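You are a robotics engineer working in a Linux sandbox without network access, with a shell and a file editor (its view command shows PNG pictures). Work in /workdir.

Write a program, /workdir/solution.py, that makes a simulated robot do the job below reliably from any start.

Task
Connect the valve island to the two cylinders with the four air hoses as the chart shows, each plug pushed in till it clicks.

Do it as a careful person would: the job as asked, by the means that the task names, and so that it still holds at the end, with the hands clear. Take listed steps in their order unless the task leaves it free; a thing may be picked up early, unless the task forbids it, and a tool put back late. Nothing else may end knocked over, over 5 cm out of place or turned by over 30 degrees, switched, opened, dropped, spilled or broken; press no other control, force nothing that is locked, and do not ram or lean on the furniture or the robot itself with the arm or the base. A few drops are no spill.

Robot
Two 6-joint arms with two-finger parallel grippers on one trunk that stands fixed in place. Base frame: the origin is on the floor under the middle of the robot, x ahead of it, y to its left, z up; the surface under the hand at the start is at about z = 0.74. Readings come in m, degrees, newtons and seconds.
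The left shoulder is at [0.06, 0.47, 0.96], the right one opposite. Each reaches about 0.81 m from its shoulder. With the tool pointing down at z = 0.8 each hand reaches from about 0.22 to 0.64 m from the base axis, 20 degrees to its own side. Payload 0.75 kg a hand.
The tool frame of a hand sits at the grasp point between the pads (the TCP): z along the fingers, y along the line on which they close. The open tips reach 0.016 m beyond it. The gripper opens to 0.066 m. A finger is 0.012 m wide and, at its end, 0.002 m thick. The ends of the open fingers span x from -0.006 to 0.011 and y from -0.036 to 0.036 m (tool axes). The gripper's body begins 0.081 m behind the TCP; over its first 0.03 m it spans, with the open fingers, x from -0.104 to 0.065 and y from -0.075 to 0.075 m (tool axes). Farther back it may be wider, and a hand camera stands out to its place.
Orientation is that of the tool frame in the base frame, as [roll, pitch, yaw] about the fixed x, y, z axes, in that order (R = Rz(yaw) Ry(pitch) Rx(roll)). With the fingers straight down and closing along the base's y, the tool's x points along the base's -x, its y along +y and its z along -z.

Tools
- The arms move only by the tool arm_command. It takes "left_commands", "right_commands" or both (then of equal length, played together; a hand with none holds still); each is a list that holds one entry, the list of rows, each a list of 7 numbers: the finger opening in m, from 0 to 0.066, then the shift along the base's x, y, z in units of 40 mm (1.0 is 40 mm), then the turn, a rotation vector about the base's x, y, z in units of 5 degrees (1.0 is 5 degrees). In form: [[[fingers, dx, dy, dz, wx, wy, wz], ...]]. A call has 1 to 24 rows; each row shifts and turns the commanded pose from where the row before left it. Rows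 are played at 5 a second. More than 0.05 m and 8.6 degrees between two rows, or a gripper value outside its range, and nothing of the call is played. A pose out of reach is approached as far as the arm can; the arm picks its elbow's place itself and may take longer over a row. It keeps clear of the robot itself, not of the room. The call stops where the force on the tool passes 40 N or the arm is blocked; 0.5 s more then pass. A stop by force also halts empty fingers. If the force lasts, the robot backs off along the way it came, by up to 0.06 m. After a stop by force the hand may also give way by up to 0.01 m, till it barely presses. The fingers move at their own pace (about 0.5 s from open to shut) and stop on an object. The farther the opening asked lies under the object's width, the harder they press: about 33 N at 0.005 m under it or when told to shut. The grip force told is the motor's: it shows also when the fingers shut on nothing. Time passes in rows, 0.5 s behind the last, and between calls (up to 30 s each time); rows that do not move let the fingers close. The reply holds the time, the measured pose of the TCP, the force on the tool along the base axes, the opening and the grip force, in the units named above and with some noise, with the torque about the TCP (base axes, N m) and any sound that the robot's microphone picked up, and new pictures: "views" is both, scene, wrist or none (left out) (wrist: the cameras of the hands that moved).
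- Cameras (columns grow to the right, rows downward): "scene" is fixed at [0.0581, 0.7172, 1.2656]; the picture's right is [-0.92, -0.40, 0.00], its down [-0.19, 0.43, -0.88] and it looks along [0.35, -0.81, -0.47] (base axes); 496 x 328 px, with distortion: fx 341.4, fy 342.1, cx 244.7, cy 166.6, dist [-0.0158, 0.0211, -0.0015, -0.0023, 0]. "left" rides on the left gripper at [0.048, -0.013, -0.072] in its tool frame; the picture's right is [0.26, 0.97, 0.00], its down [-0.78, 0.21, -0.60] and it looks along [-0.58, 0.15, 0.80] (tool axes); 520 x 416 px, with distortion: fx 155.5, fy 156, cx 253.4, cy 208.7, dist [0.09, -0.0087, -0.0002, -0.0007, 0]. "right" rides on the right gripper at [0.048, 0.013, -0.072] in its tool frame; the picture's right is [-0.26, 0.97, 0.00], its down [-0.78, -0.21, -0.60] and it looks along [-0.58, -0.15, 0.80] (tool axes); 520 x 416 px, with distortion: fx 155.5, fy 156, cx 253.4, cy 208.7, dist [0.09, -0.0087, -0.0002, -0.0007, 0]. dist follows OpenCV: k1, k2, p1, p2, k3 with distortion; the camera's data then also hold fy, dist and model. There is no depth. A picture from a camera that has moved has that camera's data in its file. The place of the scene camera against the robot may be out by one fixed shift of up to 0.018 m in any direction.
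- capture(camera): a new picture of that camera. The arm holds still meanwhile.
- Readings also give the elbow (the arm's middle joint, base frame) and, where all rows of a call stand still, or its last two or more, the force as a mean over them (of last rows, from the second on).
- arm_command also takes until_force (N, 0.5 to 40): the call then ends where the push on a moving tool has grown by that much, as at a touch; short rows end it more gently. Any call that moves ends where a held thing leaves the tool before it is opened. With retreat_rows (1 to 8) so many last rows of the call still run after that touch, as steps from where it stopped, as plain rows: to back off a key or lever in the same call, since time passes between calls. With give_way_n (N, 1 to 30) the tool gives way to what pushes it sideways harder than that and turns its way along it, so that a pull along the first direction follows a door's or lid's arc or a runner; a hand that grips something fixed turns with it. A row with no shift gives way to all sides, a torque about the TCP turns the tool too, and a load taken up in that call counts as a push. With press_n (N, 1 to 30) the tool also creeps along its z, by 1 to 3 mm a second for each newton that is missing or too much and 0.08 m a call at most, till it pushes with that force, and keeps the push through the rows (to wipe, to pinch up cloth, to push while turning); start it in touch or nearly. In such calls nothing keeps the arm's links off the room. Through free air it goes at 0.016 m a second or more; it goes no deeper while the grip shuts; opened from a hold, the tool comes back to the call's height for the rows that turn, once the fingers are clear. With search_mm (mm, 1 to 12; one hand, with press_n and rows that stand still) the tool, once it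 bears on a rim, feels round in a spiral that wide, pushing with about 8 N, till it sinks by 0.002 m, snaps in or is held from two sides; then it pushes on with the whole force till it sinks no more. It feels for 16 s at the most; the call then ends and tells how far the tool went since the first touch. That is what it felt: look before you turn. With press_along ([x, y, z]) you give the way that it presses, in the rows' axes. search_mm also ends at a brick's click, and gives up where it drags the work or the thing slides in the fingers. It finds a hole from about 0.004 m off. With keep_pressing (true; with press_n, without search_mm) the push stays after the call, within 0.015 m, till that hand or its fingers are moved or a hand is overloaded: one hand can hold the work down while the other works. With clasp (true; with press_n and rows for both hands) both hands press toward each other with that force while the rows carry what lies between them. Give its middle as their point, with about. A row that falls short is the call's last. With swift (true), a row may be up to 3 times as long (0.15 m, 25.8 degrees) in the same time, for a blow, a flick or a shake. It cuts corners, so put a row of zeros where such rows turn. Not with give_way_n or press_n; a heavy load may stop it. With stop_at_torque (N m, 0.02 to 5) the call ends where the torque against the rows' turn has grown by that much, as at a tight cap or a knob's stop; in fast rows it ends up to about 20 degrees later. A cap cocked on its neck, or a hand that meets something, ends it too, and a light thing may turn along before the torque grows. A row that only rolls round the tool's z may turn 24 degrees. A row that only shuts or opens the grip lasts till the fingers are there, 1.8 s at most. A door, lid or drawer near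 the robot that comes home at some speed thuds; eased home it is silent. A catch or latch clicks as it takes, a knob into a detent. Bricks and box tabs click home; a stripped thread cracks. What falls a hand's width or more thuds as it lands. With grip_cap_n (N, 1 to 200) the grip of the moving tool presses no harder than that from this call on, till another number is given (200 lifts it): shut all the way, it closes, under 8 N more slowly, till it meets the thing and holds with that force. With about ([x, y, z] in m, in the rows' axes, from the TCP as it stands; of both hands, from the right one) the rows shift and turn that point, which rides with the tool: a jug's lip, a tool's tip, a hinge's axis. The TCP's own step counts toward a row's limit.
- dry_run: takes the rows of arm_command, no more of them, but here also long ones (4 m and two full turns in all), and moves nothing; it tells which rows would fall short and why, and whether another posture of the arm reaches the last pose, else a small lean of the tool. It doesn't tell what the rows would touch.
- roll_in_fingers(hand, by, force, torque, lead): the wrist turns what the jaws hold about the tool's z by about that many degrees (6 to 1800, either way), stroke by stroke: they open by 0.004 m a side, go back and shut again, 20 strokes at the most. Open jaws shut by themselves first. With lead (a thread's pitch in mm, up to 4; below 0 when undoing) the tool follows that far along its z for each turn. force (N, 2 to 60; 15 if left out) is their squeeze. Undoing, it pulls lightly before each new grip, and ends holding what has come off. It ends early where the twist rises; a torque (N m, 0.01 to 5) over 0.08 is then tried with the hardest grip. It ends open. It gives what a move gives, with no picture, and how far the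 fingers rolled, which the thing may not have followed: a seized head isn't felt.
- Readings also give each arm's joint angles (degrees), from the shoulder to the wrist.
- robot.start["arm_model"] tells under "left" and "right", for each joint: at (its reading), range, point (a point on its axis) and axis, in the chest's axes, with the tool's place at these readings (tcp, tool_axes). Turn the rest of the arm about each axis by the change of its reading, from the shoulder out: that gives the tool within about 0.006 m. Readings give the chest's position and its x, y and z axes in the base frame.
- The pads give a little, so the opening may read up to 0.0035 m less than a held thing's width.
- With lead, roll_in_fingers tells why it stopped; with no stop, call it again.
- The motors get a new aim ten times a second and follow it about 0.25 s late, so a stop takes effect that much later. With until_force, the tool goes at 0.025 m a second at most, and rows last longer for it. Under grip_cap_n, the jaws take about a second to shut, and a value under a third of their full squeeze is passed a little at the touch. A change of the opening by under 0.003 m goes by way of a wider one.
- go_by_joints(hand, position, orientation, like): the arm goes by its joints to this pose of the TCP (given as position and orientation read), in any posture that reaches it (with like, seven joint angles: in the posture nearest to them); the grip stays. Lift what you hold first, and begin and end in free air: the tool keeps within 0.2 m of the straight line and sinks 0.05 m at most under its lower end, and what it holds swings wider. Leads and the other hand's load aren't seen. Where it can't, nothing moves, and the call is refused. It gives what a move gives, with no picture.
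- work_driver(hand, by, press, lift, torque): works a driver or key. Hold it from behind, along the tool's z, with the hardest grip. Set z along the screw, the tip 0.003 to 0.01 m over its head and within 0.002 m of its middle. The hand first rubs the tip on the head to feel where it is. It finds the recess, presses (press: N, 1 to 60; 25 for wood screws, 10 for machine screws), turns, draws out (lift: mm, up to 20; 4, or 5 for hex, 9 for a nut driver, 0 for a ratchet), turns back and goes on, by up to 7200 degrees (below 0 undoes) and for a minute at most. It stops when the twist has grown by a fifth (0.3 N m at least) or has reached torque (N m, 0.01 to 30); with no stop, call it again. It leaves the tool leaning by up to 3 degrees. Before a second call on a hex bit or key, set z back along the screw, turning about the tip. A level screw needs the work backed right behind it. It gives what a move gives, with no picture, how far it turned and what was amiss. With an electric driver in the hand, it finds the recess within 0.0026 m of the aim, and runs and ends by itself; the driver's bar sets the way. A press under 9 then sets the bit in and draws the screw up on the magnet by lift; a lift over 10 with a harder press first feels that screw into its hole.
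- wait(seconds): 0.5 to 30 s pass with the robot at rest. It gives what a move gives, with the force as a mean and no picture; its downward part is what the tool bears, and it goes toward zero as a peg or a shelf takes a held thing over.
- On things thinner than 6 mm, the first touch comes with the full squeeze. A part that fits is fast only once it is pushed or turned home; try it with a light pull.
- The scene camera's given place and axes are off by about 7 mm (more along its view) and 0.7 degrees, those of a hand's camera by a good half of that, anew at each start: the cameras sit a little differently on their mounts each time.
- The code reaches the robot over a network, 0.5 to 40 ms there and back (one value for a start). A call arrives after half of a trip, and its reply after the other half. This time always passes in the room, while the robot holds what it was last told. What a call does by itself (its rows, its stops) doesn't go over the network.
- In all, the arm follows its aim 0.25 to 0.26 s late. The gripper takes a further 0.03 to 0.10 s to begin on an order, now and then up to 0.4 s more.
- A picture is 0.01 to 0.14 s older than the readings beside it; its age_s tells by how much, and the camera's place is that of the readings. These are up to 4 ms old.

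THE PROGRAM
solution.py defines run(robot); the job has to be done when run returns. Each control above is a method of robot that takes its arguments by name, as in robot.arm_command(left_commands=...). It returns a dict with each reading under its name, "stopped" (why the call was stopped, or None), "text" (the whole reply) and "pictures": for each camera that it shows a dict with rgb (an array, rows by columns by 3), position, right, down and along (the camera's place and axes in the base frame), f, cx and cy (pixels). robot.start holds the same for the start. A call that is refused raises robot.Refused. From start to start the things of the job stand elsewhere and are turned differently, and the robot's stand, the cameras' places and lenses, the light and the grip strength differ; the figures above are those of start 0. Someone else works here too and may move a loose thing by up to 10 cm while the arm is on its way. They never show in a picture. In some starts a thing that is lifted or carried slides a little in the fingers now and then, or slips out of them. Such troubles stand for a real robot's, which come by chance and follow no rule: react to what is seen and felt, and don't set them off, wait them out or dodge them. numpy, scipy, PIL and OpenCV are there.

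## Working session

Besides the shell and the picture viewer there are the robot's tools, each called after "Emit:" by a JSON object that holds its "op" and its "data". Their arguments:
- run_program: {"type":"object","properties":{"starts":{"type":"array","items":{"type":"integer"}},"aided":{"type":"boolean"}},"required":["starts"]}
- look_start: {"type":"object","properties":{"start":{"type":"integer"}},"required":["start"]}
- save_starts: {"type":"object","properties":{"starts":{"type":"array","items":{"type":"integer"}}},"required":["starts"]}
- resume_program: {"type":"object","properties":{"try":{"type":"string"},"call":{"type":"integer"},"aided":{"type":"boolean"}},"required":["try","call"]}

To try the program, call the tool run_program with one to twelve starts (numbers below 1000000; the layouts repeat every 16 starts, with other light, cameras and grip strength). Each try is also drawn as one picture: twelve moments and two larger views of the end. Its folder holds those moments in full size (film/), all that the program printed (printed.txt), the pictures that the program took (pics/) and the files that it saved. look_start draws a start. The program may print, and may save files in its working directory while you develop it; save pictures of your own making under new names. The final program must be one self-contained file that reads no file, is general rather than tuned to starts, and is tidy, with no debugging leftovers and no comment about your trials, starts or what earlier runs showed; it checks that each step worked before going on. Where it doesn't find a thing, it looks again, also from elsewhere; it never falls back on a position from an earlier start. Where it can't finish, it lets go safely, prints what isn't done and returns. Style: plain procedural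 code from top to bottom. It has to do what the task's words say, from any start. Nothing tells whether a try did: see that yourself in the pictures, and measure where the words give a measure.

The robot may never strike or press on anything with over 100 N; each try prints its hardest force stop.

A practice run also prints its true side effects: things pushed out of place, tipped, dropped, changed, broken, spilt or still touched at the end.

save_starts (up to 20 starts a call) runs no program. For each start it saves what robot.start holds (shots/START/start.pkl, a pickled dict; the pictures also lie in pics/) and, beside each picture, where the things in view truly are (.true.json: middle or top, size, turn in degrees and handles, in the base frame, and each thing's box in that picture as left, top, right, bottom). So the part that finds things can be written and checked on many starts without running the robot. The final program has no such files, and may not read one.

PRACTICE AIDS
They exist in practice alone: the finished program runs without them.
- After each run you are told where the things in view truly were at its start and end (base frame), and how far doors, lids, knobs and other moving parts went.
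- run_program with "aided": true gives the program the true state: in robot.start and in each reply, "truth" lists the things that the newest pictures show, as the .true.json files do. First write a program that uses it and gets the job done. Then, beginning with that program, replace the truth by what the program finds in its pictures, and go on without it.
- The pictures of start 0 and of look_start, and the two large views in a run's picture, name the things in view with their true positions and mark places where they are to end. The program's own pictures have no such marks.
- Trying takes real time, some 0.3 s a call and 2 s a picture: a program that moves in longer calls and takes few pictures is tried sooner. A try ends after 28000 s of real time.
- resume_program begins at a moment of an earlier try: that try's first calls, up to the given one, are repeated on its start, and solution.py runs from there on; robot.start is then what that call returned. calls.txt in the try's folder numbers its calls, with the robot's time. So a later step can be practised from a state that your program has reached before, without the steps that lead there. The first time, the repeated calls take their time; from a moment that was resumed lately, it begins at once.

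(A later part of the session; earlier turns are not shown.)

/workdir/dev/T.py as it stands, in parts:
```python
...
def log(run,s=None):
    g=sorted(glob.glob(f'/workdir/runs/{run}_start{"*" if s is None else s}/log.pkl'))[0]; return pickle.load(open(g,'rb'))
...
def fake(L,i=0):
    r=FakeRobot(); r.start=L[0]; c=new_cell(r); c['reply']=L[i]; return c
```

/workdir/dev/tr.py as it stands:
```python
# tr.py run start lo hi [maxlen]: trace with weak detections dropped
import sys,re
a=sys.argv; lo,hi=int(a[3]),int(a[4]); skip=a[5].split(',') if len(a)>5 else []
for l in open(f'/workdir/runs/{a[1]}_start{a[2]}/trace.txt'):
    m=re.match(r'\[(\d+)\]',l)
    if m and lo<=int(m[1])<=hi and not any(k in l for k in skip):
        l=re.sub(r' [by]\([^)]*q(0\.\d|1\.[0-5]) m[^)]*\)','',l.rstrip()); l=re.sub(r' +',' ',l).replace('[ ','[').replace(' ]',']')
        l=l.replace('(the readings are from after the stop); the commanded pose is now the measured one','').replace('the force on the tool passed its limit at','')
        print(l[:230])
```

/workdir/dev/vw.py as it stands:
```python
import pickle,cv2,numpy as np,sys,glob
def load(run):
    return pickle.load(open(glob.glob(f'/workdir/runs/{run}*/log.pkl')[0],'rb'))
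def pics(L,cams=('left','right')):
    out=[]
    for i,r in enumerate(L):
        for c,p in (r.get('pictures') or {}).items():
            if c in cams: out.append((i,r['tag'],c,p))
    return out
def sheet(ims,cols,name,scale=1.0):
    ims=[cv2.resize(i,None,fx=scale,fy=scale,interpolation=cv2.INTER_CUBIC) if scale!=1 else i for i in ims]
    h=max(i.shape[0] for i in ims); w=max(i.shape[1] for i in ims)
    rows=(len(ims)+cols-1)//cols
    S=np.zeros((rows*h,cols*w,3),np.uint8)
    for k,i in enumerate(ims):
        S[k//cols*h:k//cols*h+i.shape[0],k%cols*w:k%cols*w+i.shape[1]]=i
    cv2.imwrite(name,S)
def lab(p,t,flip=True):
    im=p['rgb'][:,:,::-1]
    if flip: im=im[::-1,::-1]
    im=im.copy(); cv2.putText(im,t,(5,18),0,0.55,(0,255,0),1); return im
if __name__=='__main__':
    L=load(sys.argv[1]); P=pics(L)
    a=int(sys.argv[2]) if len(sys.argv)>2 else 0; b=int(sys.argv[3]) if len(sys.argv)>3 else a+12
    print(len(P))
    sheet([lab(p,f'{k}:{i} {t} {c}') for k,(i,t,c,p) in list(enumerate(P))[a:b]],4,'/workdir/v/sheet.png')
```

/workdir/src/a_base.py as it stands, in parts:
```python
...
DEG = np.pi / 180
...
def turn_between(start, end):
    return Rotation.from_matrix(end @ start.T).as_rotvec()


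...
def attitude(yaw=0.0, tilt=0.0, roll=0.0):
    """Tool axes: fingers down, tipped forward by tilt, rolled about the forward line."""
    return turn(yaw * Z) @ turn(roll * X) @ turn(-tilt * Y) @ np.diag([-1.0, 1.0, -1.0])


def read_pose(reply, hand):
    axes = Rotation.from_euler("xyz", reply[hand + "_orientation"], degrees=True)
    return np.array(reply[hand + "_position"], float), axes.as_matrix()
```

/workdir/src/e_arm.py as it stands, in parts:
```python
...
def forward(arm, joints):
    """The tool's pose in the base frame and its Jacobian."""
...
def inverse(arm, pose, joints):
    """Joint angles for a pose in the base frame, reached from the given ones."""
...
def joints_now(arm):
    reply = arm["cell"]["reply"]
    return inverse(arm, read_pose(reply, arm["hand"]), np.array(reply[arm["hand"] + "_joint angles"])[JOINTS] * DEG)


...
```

```bash
cd /workdir; python dev/tr.py 018 2 0 200 sees,above,ready,touch
```

```text
[1] left eye [47.6 -10.3 -72.6] rig [-188.7 112.1 205.9] 0.994 4.74
[1] right eye [44.1 12.6 -68.] rig [-193.6 -220.8 192.4] 0.997 5.25
[3] right take blue [-55.3 -260.4 8.2] -88.1 room [30. 30.]
[9] down [-0.5 0.4 2.6] F[-12 -10 11]
[11] shut [-0.1 1. 2.4] F[5 4 0] 0.0166
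[11] grasped [1.2 -0. 12.6]
[12] FAILED the plug slipped out of the fingers
[13] stopped: stopped in row 2 (right hand): the held thing left the tool; the commanded pose is now the measured one
[21] right take blue [-53.1 -261.3 8.3] -85.5 room [30. 30.]
[25] down [0.4 -1.1 3.1] F[-7 -5 12]
[27] shut [1.3 -0.1 3.1] F[2 3 -1] 0.0166
[27] grasped [2.6 -0. 13.3]
[32] pull 0.025 [26.3 0.1] 1
[34] pull 0.05 [24.3 0.1] 2
[35] left take blue [-85.3 259.8 8.2] 88.7 room [30. 18.4]
[39] down [0.5 0.5 6.3] F[-8 2 21]
[41] shut [0.5 0.6 6.6] F[1 -2 0] 0.0166
[41] grasped [3.9 0. 15.7]
[45] right held [3.6 -0.6 11.4] tilt 14.7 yaw -0.7 roll -6 boot 0.88 metal 0.79 tip 1.44 w 16.6
[45] try 2A 0 0 roll 25
[46] rig [4. 0.6 4.] [0.4 -1.3 -0.4] edge 0.999 ring 0 all [41, 172]
[48] rig [0.5 -0.5 0.2] [-0.1 0.1 -0.2] edge 0.998 ring 0.662 all [128]
[54] rig [0.1 0.3 0.3] [0. -0.1 0.] edge 0.997 ring 0.432 all [128]
[54] seen [-9.1 -0.6 -2.] TRUE [506. 49. -1.] yaw 0 pitch 0
[61] push 5 [3. 0.2 -0.4] F[-9 -4 1] 0.0164 False
[62] push 8 [6.5 -0. -0.1] F[-13 -5 0] 0.0164 False
[63] TRUE [522. 49.4 0.] yaw 1 pitch 0
[64] push 11 [8. -0.1 -0.4] F[-17 -4 1] 0.0164 False
[65] push 14 [9.3 0.1 -0.5] F[-16 0 2] 0.0163 False
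[66] stopped: stopped in row 3 (right hand):  40 N 
[66] push 16 [10.4 -0.8 -0.6] F[-1 -2 4] 0.0164 False
[67] stopped: stopped in row 4 (right hand):  41 N 
[67] push 20 [10.7 -1.2 -1.3] F[3 4 6] 0.0163 False
[68] stopped: stopped in row 4 (right hand):  45 N 
[68] push 24 [10.1 -1.3 -2.2] F[4 4 6] 0.0162 False
[71] right held [3.9 -0.6 10.9] tilt 12.3 yaw 0.4 roll -10 boot 0.88 metal 0.80 tip 1.66 w 16.2
[71] try 2A 0 1.3 roll 25
[72] rig [-0.9 0.4 0.2] [-0.1 -0.1 -0.] edge 0.998 ring 0.249 all [159, 159]
[74] rig [1.1 0.1 0.1] [0. 0.1 -0.1] edge 0.997 ring 0.598 all [121]
[76] rig [-0.1 -0.2 -0.1] [0. -0.1 0.] edge 0.997 ring 0.426 all [133]
[76] seen [-7.8 -1. -0.2] TRUE [508. 49.4 1.] yaw 1 pitch 0
[83] push 5 [1.6 -0.4 -0.8] F[8 12 -4] 0.0145 False
[84] push 8 [5.2 -0.8 0.2] F[-14 -6 -1] 0.0144 False
[85] TRUE [521. 49.8 -0.3] yaw 2 pitch -3
[86] push 11 [7.8 -0.6 -0.] F[-25 -12 1] 0.0144 False
[87] push 14 [8.3 -0.4 -0.1] F[-30 -14 5] 0.0144 False
[88] stopped: stopped in row 6 (right hand):  40 N 
[88] push 16 [8.7 -1.3 -0.] F[2 0 6] 0.0144 False
[89] stopped: stopped in row 4 (right hand):  40 N 
[89] push 20 [8.9 -1.4 -0.6] F[6 5 5] 0.0144 False
[90] stopped: stopped in row 4 (right hand):  46 N 
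[90] push 24 [9.4 -1.2 0.3] F[-3 -3 12] 0.0144 False
[93] right held [4.4 -0.3 10.7] tilt 14.4 yaw 0.2 roll 33 boot 0.77 metal 0.72 tip 1.51 w 14.4
[93] try 2A 0 -1.3 roll 25
[94] rig [-0.6 -0.3 -0.1] [0. 0.1 0.1] edge 0.998 ring 0.125 all [160, 160]
[98] rig [0.7 -0.1 0.1] [-0. 0. -0.1] edge 0.999 ring 0.547 all [121]
[101] rig [0. 0.4 -0.2] [0. -0. 0.] edge 0.998 ring 0.429 all [135]
[101] seen [-6.4 0.6 0.4] TRUE [510. 49.6 -1.6] yaw -1 pitch 1
[108] push 5 [-1. 5.1 0.3] F[3 11 -2] 0.0144 False
[109] push 8 [-1. 5.3 0.3] F[1 12 -3] 0.0144 False
[110] TRUE [515. 54. -0.6] yaw 0 pitch 1
[113] right held [4.6 -0.4 10.4] tilt 14.9 yaw -0.1 roll 33 boot 0.82 metal 0.72 tip 1.61 w 14.4
[113] try 2A 1.3 0 roll 25
[114] rig [-1.1 -0.5 0.3] [-0.1 -0. 0.] edge 0.998 ring 0.0624 all [159, 159]
[119] rig [1.1 -0.1 -0.4] [0.1 0.1 -0.] edge 0.998 ring 0.548 all [121]
[125] rig [-0.2 0.5 0.2] [0. -0.1 0.1] edge 0.998 ring 0.552 all [146]
[125] seen [-5.2 2.5 2.6] TRUE [511. 54. 2.8] yaw 0 pitch 2
[132] push 5 [5.8 -0.9 -0.1] F[-13 -10 2] 0.0144 False
[133] push 8 [8. -0.6 -0.2] F[-22 -15 3] 0.0144 False
[134] TRUE [524. 49.6 -0.2] yaw -1 pitch 2
[135] push 11 [9.7 -0.6 -0.1] F[-26 -15 5] 0.0144 False
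[136] push 14 [10.4 -0.6 -0.5] F[-29 -13 7] 0.0144 False
[137] stopped: stopped in row 7 (right hand):  40 N 
[137] push 16 [10.4 -1.6 0.] F[-2 -3 5] 0.0144 False
[138] stopped: stopped in row 4 (right hand):  42 N 
[138] push 20 [10.1 -2. -0.1] F[4 2 6] 0.0144 False
[139] stopped: stopped in row 3 (right hand):  47 N 
[139] push 24 [9.8 -2.1 -0.4] F[-9 -8 11] 0.0144 False
[142] right held [4.3 -0.4 10.4] tilt 17.5 yaw 0.6 roll 33 boot 0.77 metal 0.74 tip 1.37 w 14.4
[142] try 2A -1.3 0 roll 25
[143] rig [-1.3 -0.6 -0.2] [-0.1 -0.1 0.1] edge 0.983 ring 0 all [163, 163]
[149] rig [1.2 -0.2 -0.3] [0. 0.1 -0.1] edge 0.999 ring 0.425 all [122]
[154] rig [0.1 0.5 0.5] [-0. -0. -0.] edge 0.998 ring 0.43 all [134]
[154] seen [-5.9 1.4 0.6] TRUE [510. 49.6 0.4] yaw -1 pitch 1
[161] push 5 [-1.3 8.4 2.8] F[4 13 -6] 0.0144 False
[162] push 8 [-1.3 7.3 2.8] F[4 16 -6] 0.0144 False
[163] TRUE [515. 55. 2.4] yaw 0 pitch 1
[165] FAILED the plug did not go into 2A
[182] right take blue [-160.8 -257.6 8.2] -76.5 room [30. 30.]
[187] down [0.9 0.7 1.9] F[-9 -8 18]
[189] shut [0.6 0.7 1.8] F[0 0 0] 0.0166
[189] grasped [1.5 -0. 11.4]
[194] pull 0.025 [22. 25.6] 0
[196] pull 0.05 [10.1 21.] 0
[198] pull 0.075 [16.3 25.4] 0
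[200] pull 0.1 [25.5] 0
```

```bash
cd /workdir; cat > dev/k2.py <<'EOF'
exec(open('/workdir/dev/T.py').read())
np.set_printoptions(precision=1,suppress=True,linewidth=200)
run,s,h,lo,hi=sys.argv[1:6]; L=log(run,s)
for i in range(int(lo),int(hi)+1):
    r=L[i]
    if r.get('shot'): continue
    c=fake(L,i); a=c[h]; q=joints_now(a); qa=inverse(a,r['aims'][h],q); _,J=forward(a,q)
    W=np.r_[r[h+'_contact_force'],r[h+'_moment']]
    print(i,'t%.1f'%r['time_s'],'p',np.array(r[h+'_position'])*1000,'dp',(r['aims'][h][0]-r[h+'_position'])*1000,'lag',(qa-q)/DEG,'tau',-J.T@W,'F',W[:3],(r['stopped'] or '')[:60][28:])
EOF
python dev/k2.py 018 0 right 40 53; python dev/k2.py 018 2 right 58 70; echo; grep -n "blocked" runs/017_start*/trace.txt | cut -c1-250
```

```text
40 t55.8 p [441.2 -31.6 799.8] dp [ 3.7  7.4 18.2] lag [ 0.  -0.6 -2.5  0.5  1.8 -0.2] tau [-0.  -0.7  2.   0.2  2.   0.1] F [ 7.6  8.7 -4.2] 
41 t56.9 p [438.6 -33.7 797.2] dp [ 0.8  2.5 -0.8] lag [ 0.1  1.2 -2.3  0.1  1.7  0.2] tau [ 0.1  0.9  0.   0.1 -0.4  0. ] F [-1.2 -1.6  2.1] 
42 t58.8 p [445.2 -32.1 797.9] dp [8.3 0.3 4.3] lag [-0.6  0.6 -2.1  0.   0.9 -0.3] tau [-0.3 -1.3 -2.6 -0.4 -1.9  0. ] F [-6.1 -6.1  0.5] 
43 t61.4 p [447.4 -32.4 797.7] dp [23.4 -8.3 21.1] lag [-2.  -0.9 -2.2 -0.7  1.1  0.2] tau [-3.2 -3.6 -1.5 -1.1  0.4  0.1] F [-3.   4.5 -6.9] 
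44 t63.5 p [450.9 -32.1 798.2] dp [ 32.  -18.8   9. ] lag [-3.2  0.8 -3.2 -1.   1.7  0.1] tau [-3.8 -3.6 -5.2 -1.6 -2.9  0.1] F [-15.4  -8.   -2. ] 
46 t65.4 p [452.9 -31.8 797.9] dp [ 44.5 -28.3  11.6] lag [-4.5  0.6 -3.1 -1.6  1.  -0.1] tau [-5.6 -0.4 -1.6 -2.  -1.3 -0.1] F [-11.8   1.4   1.4] 
47 t67.4 p [453.8 -31.9 798. ] dp [ 56.2 -37.8  13.8] lag [-5.8  0.5 -3.2 -2.1  0.6  0. ] tau [-6.9 -4.1 -7.3 -2.6 -4.7  0. ] F [-26.  -11.6  -0.2] 
48 t69.7 p [457.2 -31.6 797.8] dp [ 52.8 -38.1  14. ] lag [-5.6 -0.3 -1.7 -2.1 -0.3  0.3] tau [-7.  -3.9 -8.  -2.6 -5.1 -0. ] F [-31.1 -17.1   0.4] 
49 t70.6 p [457.2 -31.6 797.8] dp [ 3.6  4.4 10.3] lag [ 0.   0.2 -2.3  0.   1.5  0.2] tau [-7.  -3.8 -7.8 -2.6 -4.9 -0. ] F [-30.4 -16.4   0.3] 
50 t72.3 p [457.7 -29.7 799.4] dp [3.1 2.5 8.7] lag [-0.1  0.1 -2.   0.2  1.5  0.1] tau [-6.7 -2.7 -5.9 -2.2 -4.  -0.1] F [-24.8 -10.4   1. ] 
51 t73.8 p [457.8 -36.8 805.6] dp [-5.7 12.  40. ] lag [ 1.  -3.4 -1.1  0.6  2.3  1.1] tau [-6.8 -3.1  3.4 -1.7  5.   0.2] F [  8.1  25.3 -12.1] 
52 t74.7 p [459.3 -48.2 825.9] dp [-68.1  21.5  70.9] lag [  6.6 -12.    8.5   0.9   2.2   5.2] tau [ 0.3  4.4 -1.8  0.  -3.5  0. ] F [-14.  -15.8  11.8] ): the force on the tool passed 
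53 t77.5 p [ 374.9 -276.2  941. ] dp [ 1.8 -8.7 23.3] lag [-0.7 -2.6 -1.3 -1.3  2.8  0.8] tau [-0.3  0.1  2.4 -0.1  1.7  0. ] F [ 6.3  4.7 -0.5] 
58 t83.1 p [487.   18.6 792.5] dp [ 3.9 10.8 29.1] lag [ 0.1 -0.9 -3.5  0.8  2.8  0.1] tau [ 0.2 -2.3 -1.1  0.  -0.1 -0. ] F [ 0.8  0.5 -3.8] 
59 t84.1 p [487.   20.5 794.2] dp [ 4.8 10.1 28.1] lag [ 0.  -0.8 -3.4  1.   2.5 -0.2] tau [ 0.7 -1.2  0.3  0.2  0.5  0.1] F [ 4.5  3.4 -2.9] 
60 t86.4 p [492.3  19.6 793.6] dp [ 6.8  3.4 10.1] lag [-0.6  1.2 -4.4  1.1  3.5 -0.3] tau [-0.5  0.4 -2.   0.  -1.8  0.1] F [-8.1 -8.2  3.7] 
61 t88.7 p [494.6  20.8 793.8] dp [ 22.9 -11.   13.1] lag [-2.2  0.6 -3.7  0.2  2.8  0.4] tau [-2.6 -0.8 -2.1 -0.5 -1.6  0.1] F [-8.6 -3.9  1. ] 
62 t90.8 p [498.   20.7 793.9] dp [ 34.9 -22.   15.4] lag [-3.6  0.4 -3.8  0.2  2.7  0.2] tau [-4.1 -2.  -3.5 -0.9 -2.3  0. ] F [-13.   -5.4   0. ] 
64 t92.9 p [499.6  20.7 793.7] dp [ 48.6 -32.6  18.2] lag [-4.9  0.6 -4.4 -0.3  2.7  0.5] tau [-6.6 -2.1 -3.9 -1.2 -2.9  0.2] F [-16.9  -4.3   0.8] 
65 t94.8 p [500.9  20.8 793.6] dp [ 60.9 -44.   20.8] lag [-6.2  0.4 -4.5 -0.7  2.3  0.4] tau [-7.9 -0.6 -2.4 -1.7 -2.2  0. ] F [-15.6   0.2   2.3] 
66 t95.9 p [502.2  20.7 794.2] dp [ 59.6 -43.9  20.2] lag [-6.1 -0.4 -2.4 -0.7  0.2 -2. ] tau [ 0.8  2.3  1.   0.1  0.2 -0.1] F [-1.1 -2.5  3.7] ): the force on the tool passed 
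67 t97.1 p [502.9  21.2 794.6] dp [ 0.8  5.6 16.1] lag [ 0.1 -2.   1.6  0.8 -2.  -2.6] tau [ 0.   4.7  3.4 -0.   1.2 -0.2] F [3.  4.  6.2] ): the force on the tool passed 
68 t98.3 p [502.6  21.4 794.3] dp [ 1.3  5.5 17. ] lag [ 0.  -1.9  1.1  1.1 -1.4 -0.7] tau [ 0.5  4.5  3.3  0.   1.3 -0.1] F [4.1 3.6 5.6] ): the force on the tool passed 
69 t99.2 p [502.5  21.4 794.2] dp [ 0.6  5.3 16.9] lag [ 0.   0.  -3.2  0.9  2.9 -0. ] tau [ 0.1  4.   3.1 -0.1  1.3 -0. ] F [4.2 4.4 4.8] 
70 t100.9 p [480.3  19.4 788.7] dp [-1.1  9.2 29.1] lag [ 0.3 -1.8 -2.   1.   2.8 -0.3] tau [ 0.3 -0.8  2.4 -0.1  2.  -0. ] F [10.  10.9 -4.7] 

runs/017_start8/trace.txt:41:[57] stopped: stopped in row 7 (right hand): the arm was blocked; the commanded pose is now the measured one
runs/017_start8/trace.txt:43:[59] stopped: stopped in row 10 (right hand): the arm was blocked; the commanded pose is now the measured one
runs/017_start8/trace.txt:45:[61] stopped: stopped in row 9 (right hand): the arm was blocked (hand on something outside); the commanded pose is now the measured one
runs/017_start8/trace.txt:58:[76] stopped: stopped in row 7 (right hand): the arm was blocked; the commanded pose is now the measured one
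runs/017_start8/trace.txt:60:[78] stopped: stopped in row 8 (right hand): the arm was blocked; the commanded pose is now the measured one
runs/017_start8/trace.txt:62:[80] stopped: stopped in row 8 (right hand): the arm was blocked; the commanded pose is now the measured one
runs/017_start8/trace.txt:74:[95] stopped: stopped in row 7 (right hand): the arm was blocked; the commanded pose is now the measured one
runs/017_start8/trace.txt:76:[97] stopped: stopped in row 8 (right hand): the arm was blocked; the commanded pose is now the measured one
runs/017_start8/trace.txt:78:[99] stopped: stopped in row 7 (right hand): the arm was blocked; the commanded pose is now the measured one
runs/017_start8/trace.txt:99:[129] stopped: stopped in row 3 (right hand): the arm was blocked; the commanded pose is now the measured one
```

```bash
cd /workdir; python dev/tr.py 018 1 145 185 | cut -c1-170 | head -30; python dev/tr.py 018 8 108 175 | cut -c1-170 | grep -v pull | head -40; python dev/k2.py 017 8 right 55 58 | cut -c1-170; python dev/k2.py 017 8 right 127 129 | cut -c1-170
```

```text
[145] left sees b(-165 332 7.8 y88 q2.8 m0.9) b(6 193 7.7 y2 q1.8 m0.5) y(-204 140 7.7 y89 q1.8 m0.6)
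[145] pull 0.2 [23.2] 0
[145] FAILED the hose's other end was not found
[152] stopped: stopped in row 1 (right hand):  40 N 
[155] left sees b(-37 199 7.9 y153 q2.0 m0.2) y(-83 200 7.7 y90 q2.2 m0.8)
[155] right sees b(-148 -249 8.0 y-86 q2.5 m0.8) y(-107 -386 7.7 y-93 q2.6 m0.9)
[156] left sees b(-164 333 7.8 y88 q2.7 m0.8) b(15 194 7.8 y3 q2.0 m0.4) b(-20 200 8.0 y155 q2.0 m0.3) y(-204 153 7.6 y91 q2.0 m0.7) y(83 146 7.8 y95 q1.8 m0.6)
[156] right sees b(-149 -250 8.0 y-87 q2.7 m0.7) y(-191 -435 7.5 y-83 q2.6 m0.8) y(-110 -387 7.7 y-92 q2.6 m0.8)
[157] left sees
[157] FAILED a plug was no longer where it had been seen
[162] left sees b(-5 194 7.9 y7 q2.4 m0.6) b(-16 -3 7.9 y76 q1.8 m0.2) y(-84 199 7.7 y90 q2.1 m0.8)
[162] right sees b(-148 -249 8.1 y-85 q2.4 m0.8) y(-107 -386 7.6 y-91 q2.6 m0.9)
[163] left sees b(-164 332 7.8 y88 q2.7 m0.8) b(15 192 7.7 y3 q2.1 m0.4) b(-18 199 8.0 y153 q2.0 m0.3) y(-205 152 7.5 y92 q2.1 m0.8)
[163] right sees b(-148 -249 8.0 y-87 q2.8 m0.8) b(-161 5 7.7 y-79 q1.6 m0.3) y(-191 -434 7.6 y-86 q2.5 m0.7) y(-109 -386 7.7 y-91 q2.6 m0.9)
[164] left sees
[164] FAILED a plug was no longer where it had been seen
[169] left sees b(-6 194 7.8 y5 q2.3 m0.5) b(-13 -2 7.9 y69 q1.9 m0.3) y(-84 199 7.7 y90 q2.2 m0.8)
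[169] right sees b(-147 -249 8.1 y-85 q2.6 m0.8) y(-107 -385 7.7 y-92 q2.5 m0.8)
[170] left sees b(-163 332 7.8 y88 q2.7 m0.8) b(15 192 7.8 y4 q2.1 m0.4) b(-18 199 8.0 y154 q1.9 m0.2) y(-204 152 7.6 y92 q2.1 m0.8)
[170] right sees b(-149 -249 8.0 y-86 q2.6 m0.7) y(-191 -434 7.6 y-83 q2.6 m0.8) y(-109 -386 7.8 y-91 q2.6 m0.8)
[171] left sees
[171] FAILED a plug was no longer where it had been seen
[176] left sees b(-5 194 8.0 y6 q2.5 m0.7) b(-16 -5 8.0 y76 q2.0 m0.3) y(-84 199 7.7 y90 q2.2 m0.8)
[176] right sees b(-148 -249 8.2 y-85 q2.5 m0.8) y(-107 -386 7.6 y-91 q2.6 m0.9)
[177] left sees b(-163 332 7.7 y88 q2.7 m0.8) b(14 191 7.7 y3 q2.2 m0.4) b(-22 199 8.0 y154 q1.7 m0.2) y(-204 152 7.5 y92 q2.1 m0.8)
[177] right sees b(-149 -249 8.1 y-86 q2.7 m0.8) y(-191 -434 7.6 y-85 q2.6 m0.8) y(-110 -386 7.7 y-92 q2.6 m0.8)
[178] left sees
[178] FAILED a plug was no longer where it had been seen
[183] left sees b(-5 194 7.9 y7 q2.4 m0.6) b(-14 -3 7.9 y66 q1.9 m0.3) y(-84 199 7.7 y90 q2.0 m0.7)
[183] right sees b(-147 -249 8.2 y-85 q2.6 m0.8) y(-107 -386 7.7 y-91 q2.5 m0.9)
[111] left sees b(-82 301 7.9 y94 q2.5 m0.7) b(-21 175 7.9 y150 q1.9 m0.2) y(-58 123 7.7 y85 q1.9 m0.6)
[111] right sees b(-55 -283 7.8 y-89 q2.6 m0.7) b(-13 7 8.0 y-2 q1.9 m0.4) b(-62 -11 7.6 y-48 q1.8 m0.1) y(-159 -457 7.6 y-104 q1.8 m0.1)
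[112] left sees b(-84 302 7.8 y99 q2.4 m0.6) b(31 170 7.6 y-1 q2.0 m0.3) y(-226 266 7.7 y71 q2.4 m0.6)
[112] right sees b(-53 -280 7.8 y-89 q2.6 m0.7) y(-154 -452 7.8 y-105 q2.4 m0.7) y(-208 -303 7.9 y-68 q2.5 m0.8) y(76 -117 7.8 y-91 q1.7 m0.3)
[113] left sees b(-90 294 7.6 y89 q2.0 m0.5) y(-230 263 7.3 y69 q2.3 m0.6)
[113] left take yellow [-230.4 263.7 7.3] 69.8 room [30. 30.]
[119] left sees y(-229 263 8.9 y69 q2.3 m0.4)
[122] above [5.3 20.3 28.8] F[-2 3 2]
[123] down [5.8 19.7 14.4] F[0 0 4]
[125] shut [11.2 40.1 29.9] F[0 0 -4] 0
[125] FAILED the fingers missed the plug
[132] left sees b(-82 301 7.8 y94 q2.6 m0.7) b(10 169 7.8 y-5 q2.3 m0.4) y(-57 127 7.7 y83 q2.2 m0.6)
[132] right sees b(-53 -283 7.8 y-90 q2.5 m0.5) b(-11 7 7.8 y0 q1.9 m0.2) b(-60 -11 7.6 y-47 q1.7 m0.1) y(-159 -457 7.8 y-106 q2.4 m0.5)
[133] left sees b(-81 303 7.8 y91 q2.4 m0.5) b(30 170 7.6 y0 q2.0 m0.3) y(-226 266 7.7 y70 q2.4 m0.6)
[133] right sees b(-52 -280 7.7 y-89 q2.4 m0.6) y(-154 -452 7.8 y-106 q2.4 m0.7) y(-208 -303 7.9 y-68 q2.6 m0.8) y(77 -117 7.8 y-91 q1.7 m0.4)
[134] left sees b(-91 295 7.5 y90 q1.9 m0.5)
[134] FAILED a plug was no longer where it had been seen
[139] left sees b(-82 301 8.0 y92 q2.5 m0.7) b(-21 176 7.8 y150 q1.9 m0.2) y(-57 126 7.7 y87 q2.4 m0.7)
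[139] right sees b(-54 -283 7.7 y-90 q2.5 m0.5) b(-11 6 8.0 y0 q1.8 m0.3) b(-57 -7 7.7 y-29 q1.7 m0.1) y(-159 -457 7.8 y-107 q2.4 m0.5)
[140] left sees b(-83 303 7.7 y98 q2.3 m0.6) b(30 170 7.7 y0 q2.0 m0.4) y(-226 266 7.7 y71 q2.4 m0.6)
[140] right sees b(-52 -280 7.6 y-90 q2.5 m0.6) y(-207 -303 7.9 y-68 q2.6 m0.8) y(-154 -452 7.7 y-105 q2.4 m0.7) y(77 -117 7.7 y-90 q1.6 m0.4)
[141] left sees b(-90 295 7.6 y87 q2.0 m0.4)
[141] FAILED a plug was no longer where it had been seen
[146] left sees b(-82 301 8.0 y94 q2.5 m0.7) b(11 167 7.7 y0 q1.9 m0.1) y(-57 127 7.7 y83 q2.3 m0.7)
[146] right sees b(-54 -282 7.7 y-91 q2.6 m0.7) b(-25 -11 7.8 y-68 q1.6 m0.3) b(-60 -10 7.7 y-44 q1.8 m0.1) b(-10 11 7.7 y-3 q1.7 m0.3) y(-159 -457 7.8 y-106 q2.4 m0.4)
[147] left sees b(-81 303 7.7 y90 q2.3 m0.5) b(30 170 7.6 y0 q2.2 m0.5) y(-226 266 7.7 y70 q2.4 m0.6)
[147] right sees b(-53 -280 7.8 y-90 q2.4 m0.6) y(-153 -452 7.7 y-106 q2.4 m0.7) y(-208 -303 7.9 y-68 q2.5 m0.8) y(-151 -418 7.9 y94 q1.8 m0.2) y(77 -116 7.8 y-90 q1.6 m0
[148] left sees b(-90 295 7.7 y87 q2.0 m0.4)
[148] FAILED a plug was no longer where it had been seen
[153] left sees b(-82 301 7.8 y94 q2.6 m0.7) b(11 167 7.7 y1 q1.9 m0.1) y(-57 127 7.6 y85 q2.4 m0.6)
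[153] right sees b(-54 -282 7.6 y-90 q2.5 m0.6) b(-11 7 7.8 y1 q1.9 m0.3) b(-59 -7 7.7 y-35 q1.6 m0.1) y(-159 -457 7.8 y-106 q2.5 m0.5)
[154] left sees b(-81 304 7.8 y90 q2.4 m0.5) b(29 169 7.6 y-2 q2.2 m0.5) y(-226 267 7.7 y71 q2.4 m0.6)
[154] right sees b(-55 -279 7.8 y-98 q2.3 m0.6) y(-154 -452 7.8 y-105 q2.4 m0.7) y(-207 -303 7.8 y-68 q2.5 m0.8) y(76 -118 7.8 y-92 q1.7 m0.4)
[155] left sees b(-90 296 7.3 y91 q2.1 m0.4)
[155] FAILED a plug was no longer where it had been seen
[160] left sees b(-82 301 7.9 y92 q2.5 m0.6) b(11 167 7.7 y1 q1.9 m0.1) y(-58 124 7.8 y88 q2.0 m0.6)
[160] right sees b(-54 -282 7.7 y-91 q2.6 m0.7) b(-12 4 7.8 y-8 q1.6 m0.1) b(-60 -10 7.7 y-44 q1.8 m0.1) y(-159 -457 7.8 y-105 q2.4 m0.5)
[161] left sees b(-83 303 7.7 y99 q2.4 m0.6) b(29 169 7.6 y-1 q2.1 m0.4) y(-227 266 7.7 y71 q2.4 m0.6)
[161] right sees b(-52 -281 7.7 y-90 q2.6 m0.6) y(-154 -452 7.7 y-105 q2.5 m0.7) y(-208 -303 7.8 y-68 q2.6 m0.8)
[162] left sees b(-90 296 7.5 y92 q2.1 m0.4)
55 t83.0 p [457.4  16.6 795.3] dp [ 48.9 -31.1   8.5] lag [-5.1  1.2 -3.8 -0.4  1.8 -0.4] tau [-5.9 -1.8 -3.5 -1.8 -2.2  0. ] F [-15.2  -3.9   0.7] 
56 t85.1 p [458.3  17.2 795.6] dp [ 63.3 -42.2  10.6] lag [-6.6  1.1 -3.8 -0.9  1.1 -0.5] tau [-6.8 -2.8 -5.8 -2.2 -3.8 -0. ] F [-22.6 -10.7   1.2] 
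57 t87.0 p [459.4  16.  794.9] dp [ 75.5 -51.   14. ] lag [-7.8  1.1 -4.3 -1.1  0.9 -0.9] tau [ 1.   0.5 -0.2  0.3 -0.4 -0. ] F [-0.7 -3.3  1.3] ): the arm was blocked; t
58 t92.4 p [459.3  17.2 795.2] dp [ 88.1 -63.5  16. ] lag [-9.3  1.2 -4.8 -1.7  1.3 -0.4] tau [-7.3 -2.8 -5.1 -2.1 -3.2  0. ] F [-21.   -7.7   0.2] 
127 t211.8 p [456.9  19.  795.2] dp [ 60.9 -40.4  19.2] lag [-6.7 -0.7 -1.9  0.6  0.  -1.6] tau [-6.1 -2.3 -6.  -1.9 -2.5  0.2] F [-22.  -12.3   2.1] 
128 t213.8 p [458.5  19.4 795.2] dp [ 71.3 -51.   21.6] lag [-8.1 -1.  -1.8  0.6 -0.  -2. ] tau [-8.3 -3.1 -5.1 -2.4 -1.6 -0. ] F [-20.9  -4.9  -0.4] 
129 t214.8 p [459.9  17.4 794.7] dp [ 82.6 -59.5  24.6] lag [-9.2 -0.7 -2.7  0.4  0.4 -2.3] tau [ 1.  -0.6 -1.9 -0.  -1.1  0.1] F [-3.2 -7.   0.8] ): the arm was blocked;
```

```bash
cd /workdir; cat src/a_base.py > solution.py; cat >> solution.py <<'EOF'

def run(robot):
    import pickle
    p0, R0 = read_pose(robot.start, "left"); out = {}
    for tilt, roll in ((19, 0), (19, 15), (19, 30), (19, -15), (0, 0)):
      for yaw in (90, 60, 120):
        if yaw != 90 and (tilt, roll) not in ((19, 0), (19, 15)): continue
        for z in (0.75, 0.84):
            for y in (0.08, 0.15, 0.22, 0.30, 0.38, 0.46):
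                for x in (0.28, 0.26, 0.24, 0.22, 0.20, 0.18):
                    R = attitude(yaw * DEG, tilt * DEG, roll * DEG)
                    row = [0.03, *((np.array([x, y, z]) - p0) / 0.04), *(turn_between(R0, R) / (5 * DEG))]
                    r = robot.dry_run(left_commands=[[[float(v) for v in row]]])
                    out[tilt, roll, yaw, z, y, x] = r["text"]
    pickle.dump(out, open("dry.pkl", "wb"))
    print(r)
EOF
```

```text
(no output)
```

Emit:
{"op": "run_program", "data": {"starts": [0], "aided": true}}

```text
start 0: the program ran to its end; ended at 5 s after 648 calls; force stops 0; side effects: none; picture: runs/019_start0/film.png
truly, at the start (base frame, m): blue hose middle [0.417, -0.058, 0.744]; hose plug middle [0.418, 0.232, 0.748], turned 0.0 degrees; hose plug middle [0.417, -0.348, 0.748], turned 180.0 degrees; yellow hose middle [0.346, 0.045, 0.748]; hose plug middle [0.324, 0.318, 0.748], turned 20.0 degrees; hose plug middle [0.222, -0.194, 0.748], turned 133.0 degrees; blue hose middle [0.355, -0.09, 0.746]; hose plug middle [0.286, 0.19, 0.748], turned 21.0 degrees; hose plug middle [0.37, -0.377, 0.748], turned 171.0 degrees; yellow hose middle [0.301, -0.003, 0.744]; hose plug middle [0.384, 0.274, 0.748], turned -14.0 degrees; hose plug middle [0.26, -0.285, 0.748], turned -177.0 degrees; air line chart middle [0.726, 0.056, 0.898], turned -97.0 degrees
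truly, at the end (base frame, m): blue hose middle [0.417, -0.058, 0.744]; hose plug middle [0.418, 0.232, 0.748], turned 0.0 degrees; hose plug middle [0.417, -0.348, 0.748], turned 180.0 degrees; yellow hose middle [0.346, 0.045, 0.748]; hose plug middle [0.324, 0.318, 0.748], turned 20.0 degrees; hose plug middle [0.222, -0.194, 0.748], turned 133.0 degrees; blue hose middle [0.355, -0.09, 0.746]; hose plug middle [0.286, 0.19, 0.748], turned 21.0 degrees; hose plug middle [0.37, -0.377, 0.748], turned 171.0 degrees; yellow hose middle [0.301, -0.003, 0.744]; hose plug middle [0.384, 0.274, 0.748], turned -14.0 degrees; hose plug middle [0.26, -0.285, 0.748], turned -177.0 degrees; air line chart middle [0.726, 0.056, 0.898], turned -97.0 degrees
{'stopped': None, 'text': "left hand would fall short: row 1 (row 1: the arm would meet the robot's body; short by 0.064 m and 15.0 degrees; no clear posture reaches the last pose from here)", 'left hand would fall short': "row 1 (row 1: the arm would meet the robot's body; short by 0.064 m and 15.0 degrees; no clear posture reaches the last pose from here)", 'truth': [{'name': 'blue hose', 'centre': [0.417, -0.058, 0.744], 'corners': [[0.417, -0.325, 0.748], [0.418, 0.209, 0.748], [0.418, 0.209, 0.748], [0.417, -0.325, 0.748]], 'top_z': 0.748}, {'name': 'hose plug', 'centre': [0.418, 0.232, 0.748], 'size': [0.018, 0.016, 0.048], 'yaw': 0.0, 'tilt': 90, 'foot_top_z': [0.74, 0.756]}, {'name': 'hose plug', 'centre': [0.417, -0.348, 0.748], 'size': [0.018, 0.016, 0.048], 'yaw': 180.0, 'tilt': 90, 'foot_top_z': [0.74, 0.756]}, {'name': 'yellow hose', 'centre': [0.346, 0.045, 0.748], 'corners': [[0.332, 0.296, 0.749], [0.332, 0.296, 0.749], [0.239, -0.178, 0.749], [0.239, -0.178, 0.749]], 'top_z': 0.75}, {'name': 'hose plug', 'centre':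 [0.324, 0.318, 0.748], 'size': [0.018, 0.016, 0.048], 'yaw': 20.0, 'tilt': 88, 'foot_top_z': [0.739, 0.757]}, {'name': 'hose plug', 'centre': [0.222, -0.194, 0.748], 'size': [0.018, 0.016, 0.048], 'yaw': 133.0, 'tilt': 88, 'foot_top_z': [0.74, 0.757]}, {'name': 'blue hose', 'centre': [0.355, -0.09, 0.746], 'corners': [[0.372, -0.354, 0.747], [0.294, 0.168, 0.748], [0.294, 0.168, 0.748], [0.372, -0.354, 0.747]], 'top_z': 0.751}, {'name': 'hose plug', 'centre': [0.286, 0.19, 0.748], 'size': [0.018, 0.016, 0.048], 'yaw': 21.0, 'tilt': 90, 'foot_top_z': [0.736, 0.759]}, {'name': 'hose plug', 'centre': [0.37, -0.377, 0.748], 'size': [0.018, 0.016, 0.048], 'yaw': 171.0, 'tilt': 92, 'foot_top_z': [0.736, 0.761]}, {'name': 'yellow hose', 'centre': [0.301, -0.003, 0.744], 'corners': [[0.378, 0.252, 0.748], [0.378, 0.252, 0.748], [0.258, -0.262, 0.748], [0.258, -0.262, 0.748]], 'top_z': 0.748}, {'name': 'hose plug', 'centre': [0.384, 0.274, 0.748], 'size': [0.018, 0.016, 0.048], 'yaw': -14.0, 'tilt': 91, 'foot_top_z': [0.74, 0.756]}, {'name': 'hose plug', 'centre': [0.26, -0.285, 0.748], 'size': [0.018, 0.016, 0.048], 'yaw': -177.0, 'tilt': 90, 'foot_top_z': [0.74, 0.756]}, {'name': 'air line chart', 'centre': [0.726, 0.056, 0.898], 'size': [0.42, 0.193, 0.315], 'yaw': -97.0, 'tilt': 0, 'foot_top_z': [0.74, 1.055]}], 'pictures': {}}
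```

```bash
cd /workdir; ls; wc -l src/*; cat dev/build.sh; cat src/a_base.py
```

```text
__pycache__
dev
pics
runs
shots
solution.py
src
start0
v
   62 src/a_base.py
  155 src/b_pic.py
  155 src/c_see.py
  128 src/d_plug.py
  160 src/e_arm.py
  403 src/f_job.py
 1063 total
#!/bin/bash
# build.sh [final]
cd /workdir
if [ "$1" = final ]; then cat src/[a-z]_*.py | grep -v '#DBG$' > solution.py; else cat src/[a-z]_*.py dev/dbg.py > solution.py; fi
python -m py_compile solution.py && wc -l solution.py
"""Connects a valve island to two cylinders with four push-in air hoses.

Each hand works from its own camera: it finds the rig and the plugs, picks a plug off
the table, measures how the plug sits in the fingers, lines it up with its port and
pushes it in till it snaps.  Lengths are in metres, angles in radians unless named.
"""
import cv2
import numpy as np
from scipy.ndimage import map_coordinates
from scipy.spatial.transform import Rotation

MM = 0.001
DEG = np.pi / 180
X, Y, Z = np.eye(3)
HANDS = ("left", "right")
SIDE = {"left": 1, "right": -1}
TABLE = 0.74

# The rig's own frame: x into the port faces, y to the left, z up from the table.
PORT_Y = {"GATE IN": 0.330, "GATE OUT": 0.180, "1A": 0.066, "1B": 0.026,
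          "2A": -0.026, "2B": -0.066, "PUSHER OUT": -0.180, "PUSHER IN": -0.330}
PORT_Z = 0.048

# The chart, as colour, valve port and cylinder port.  The inner valve ports come first,
# since the fingers need room beside them.
CHART = [("blue", "2A", "GATE OUT"), ("yellow", "1B", "PUSHER IN"),
         ("blue", "1A", "PUSHER OUT"), ("yellow", "2B", "GATE IN")]


def check(condition, trouble):
    """Ends the present attempt when a step has not worked."""
    if not condition:
        raise RuntimeError(trouble)


# ---------------------------------------------------------------- geometry

def turn(vector):
    return Rotation.from_rotvec(vector).as_matrix()


def turn_between(start, end):
    return Rotation.from_matrix(end @ start.T).as_rotvec()


def unit(v):
    return v / np.maximum(np.linalg.norm(v, axis=-1, keepdims=True), 1e-12)


def wrap(angle):
    return (angle + np.pi) % (2 * np.pi) - np.pi


def attitude(yaw=0.0, tilt=0.0, roll=0.0):
    """Tool axes: fingers down, tipped forward by tilt, rolled about the forward line."""
    return turn(yaw * Z) @ turn(roll * X) @ turn(-tilt * Y) @ np.diag([-1.0, 1.0, -1.0])


def read_pose(reply, hand):
    axes = Rotation.from_euler("xyz", reply[hand + "_orientation"], degrees=True)
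    return np.array(reply[hand + "_position"], float), axes.as_matrix()
```

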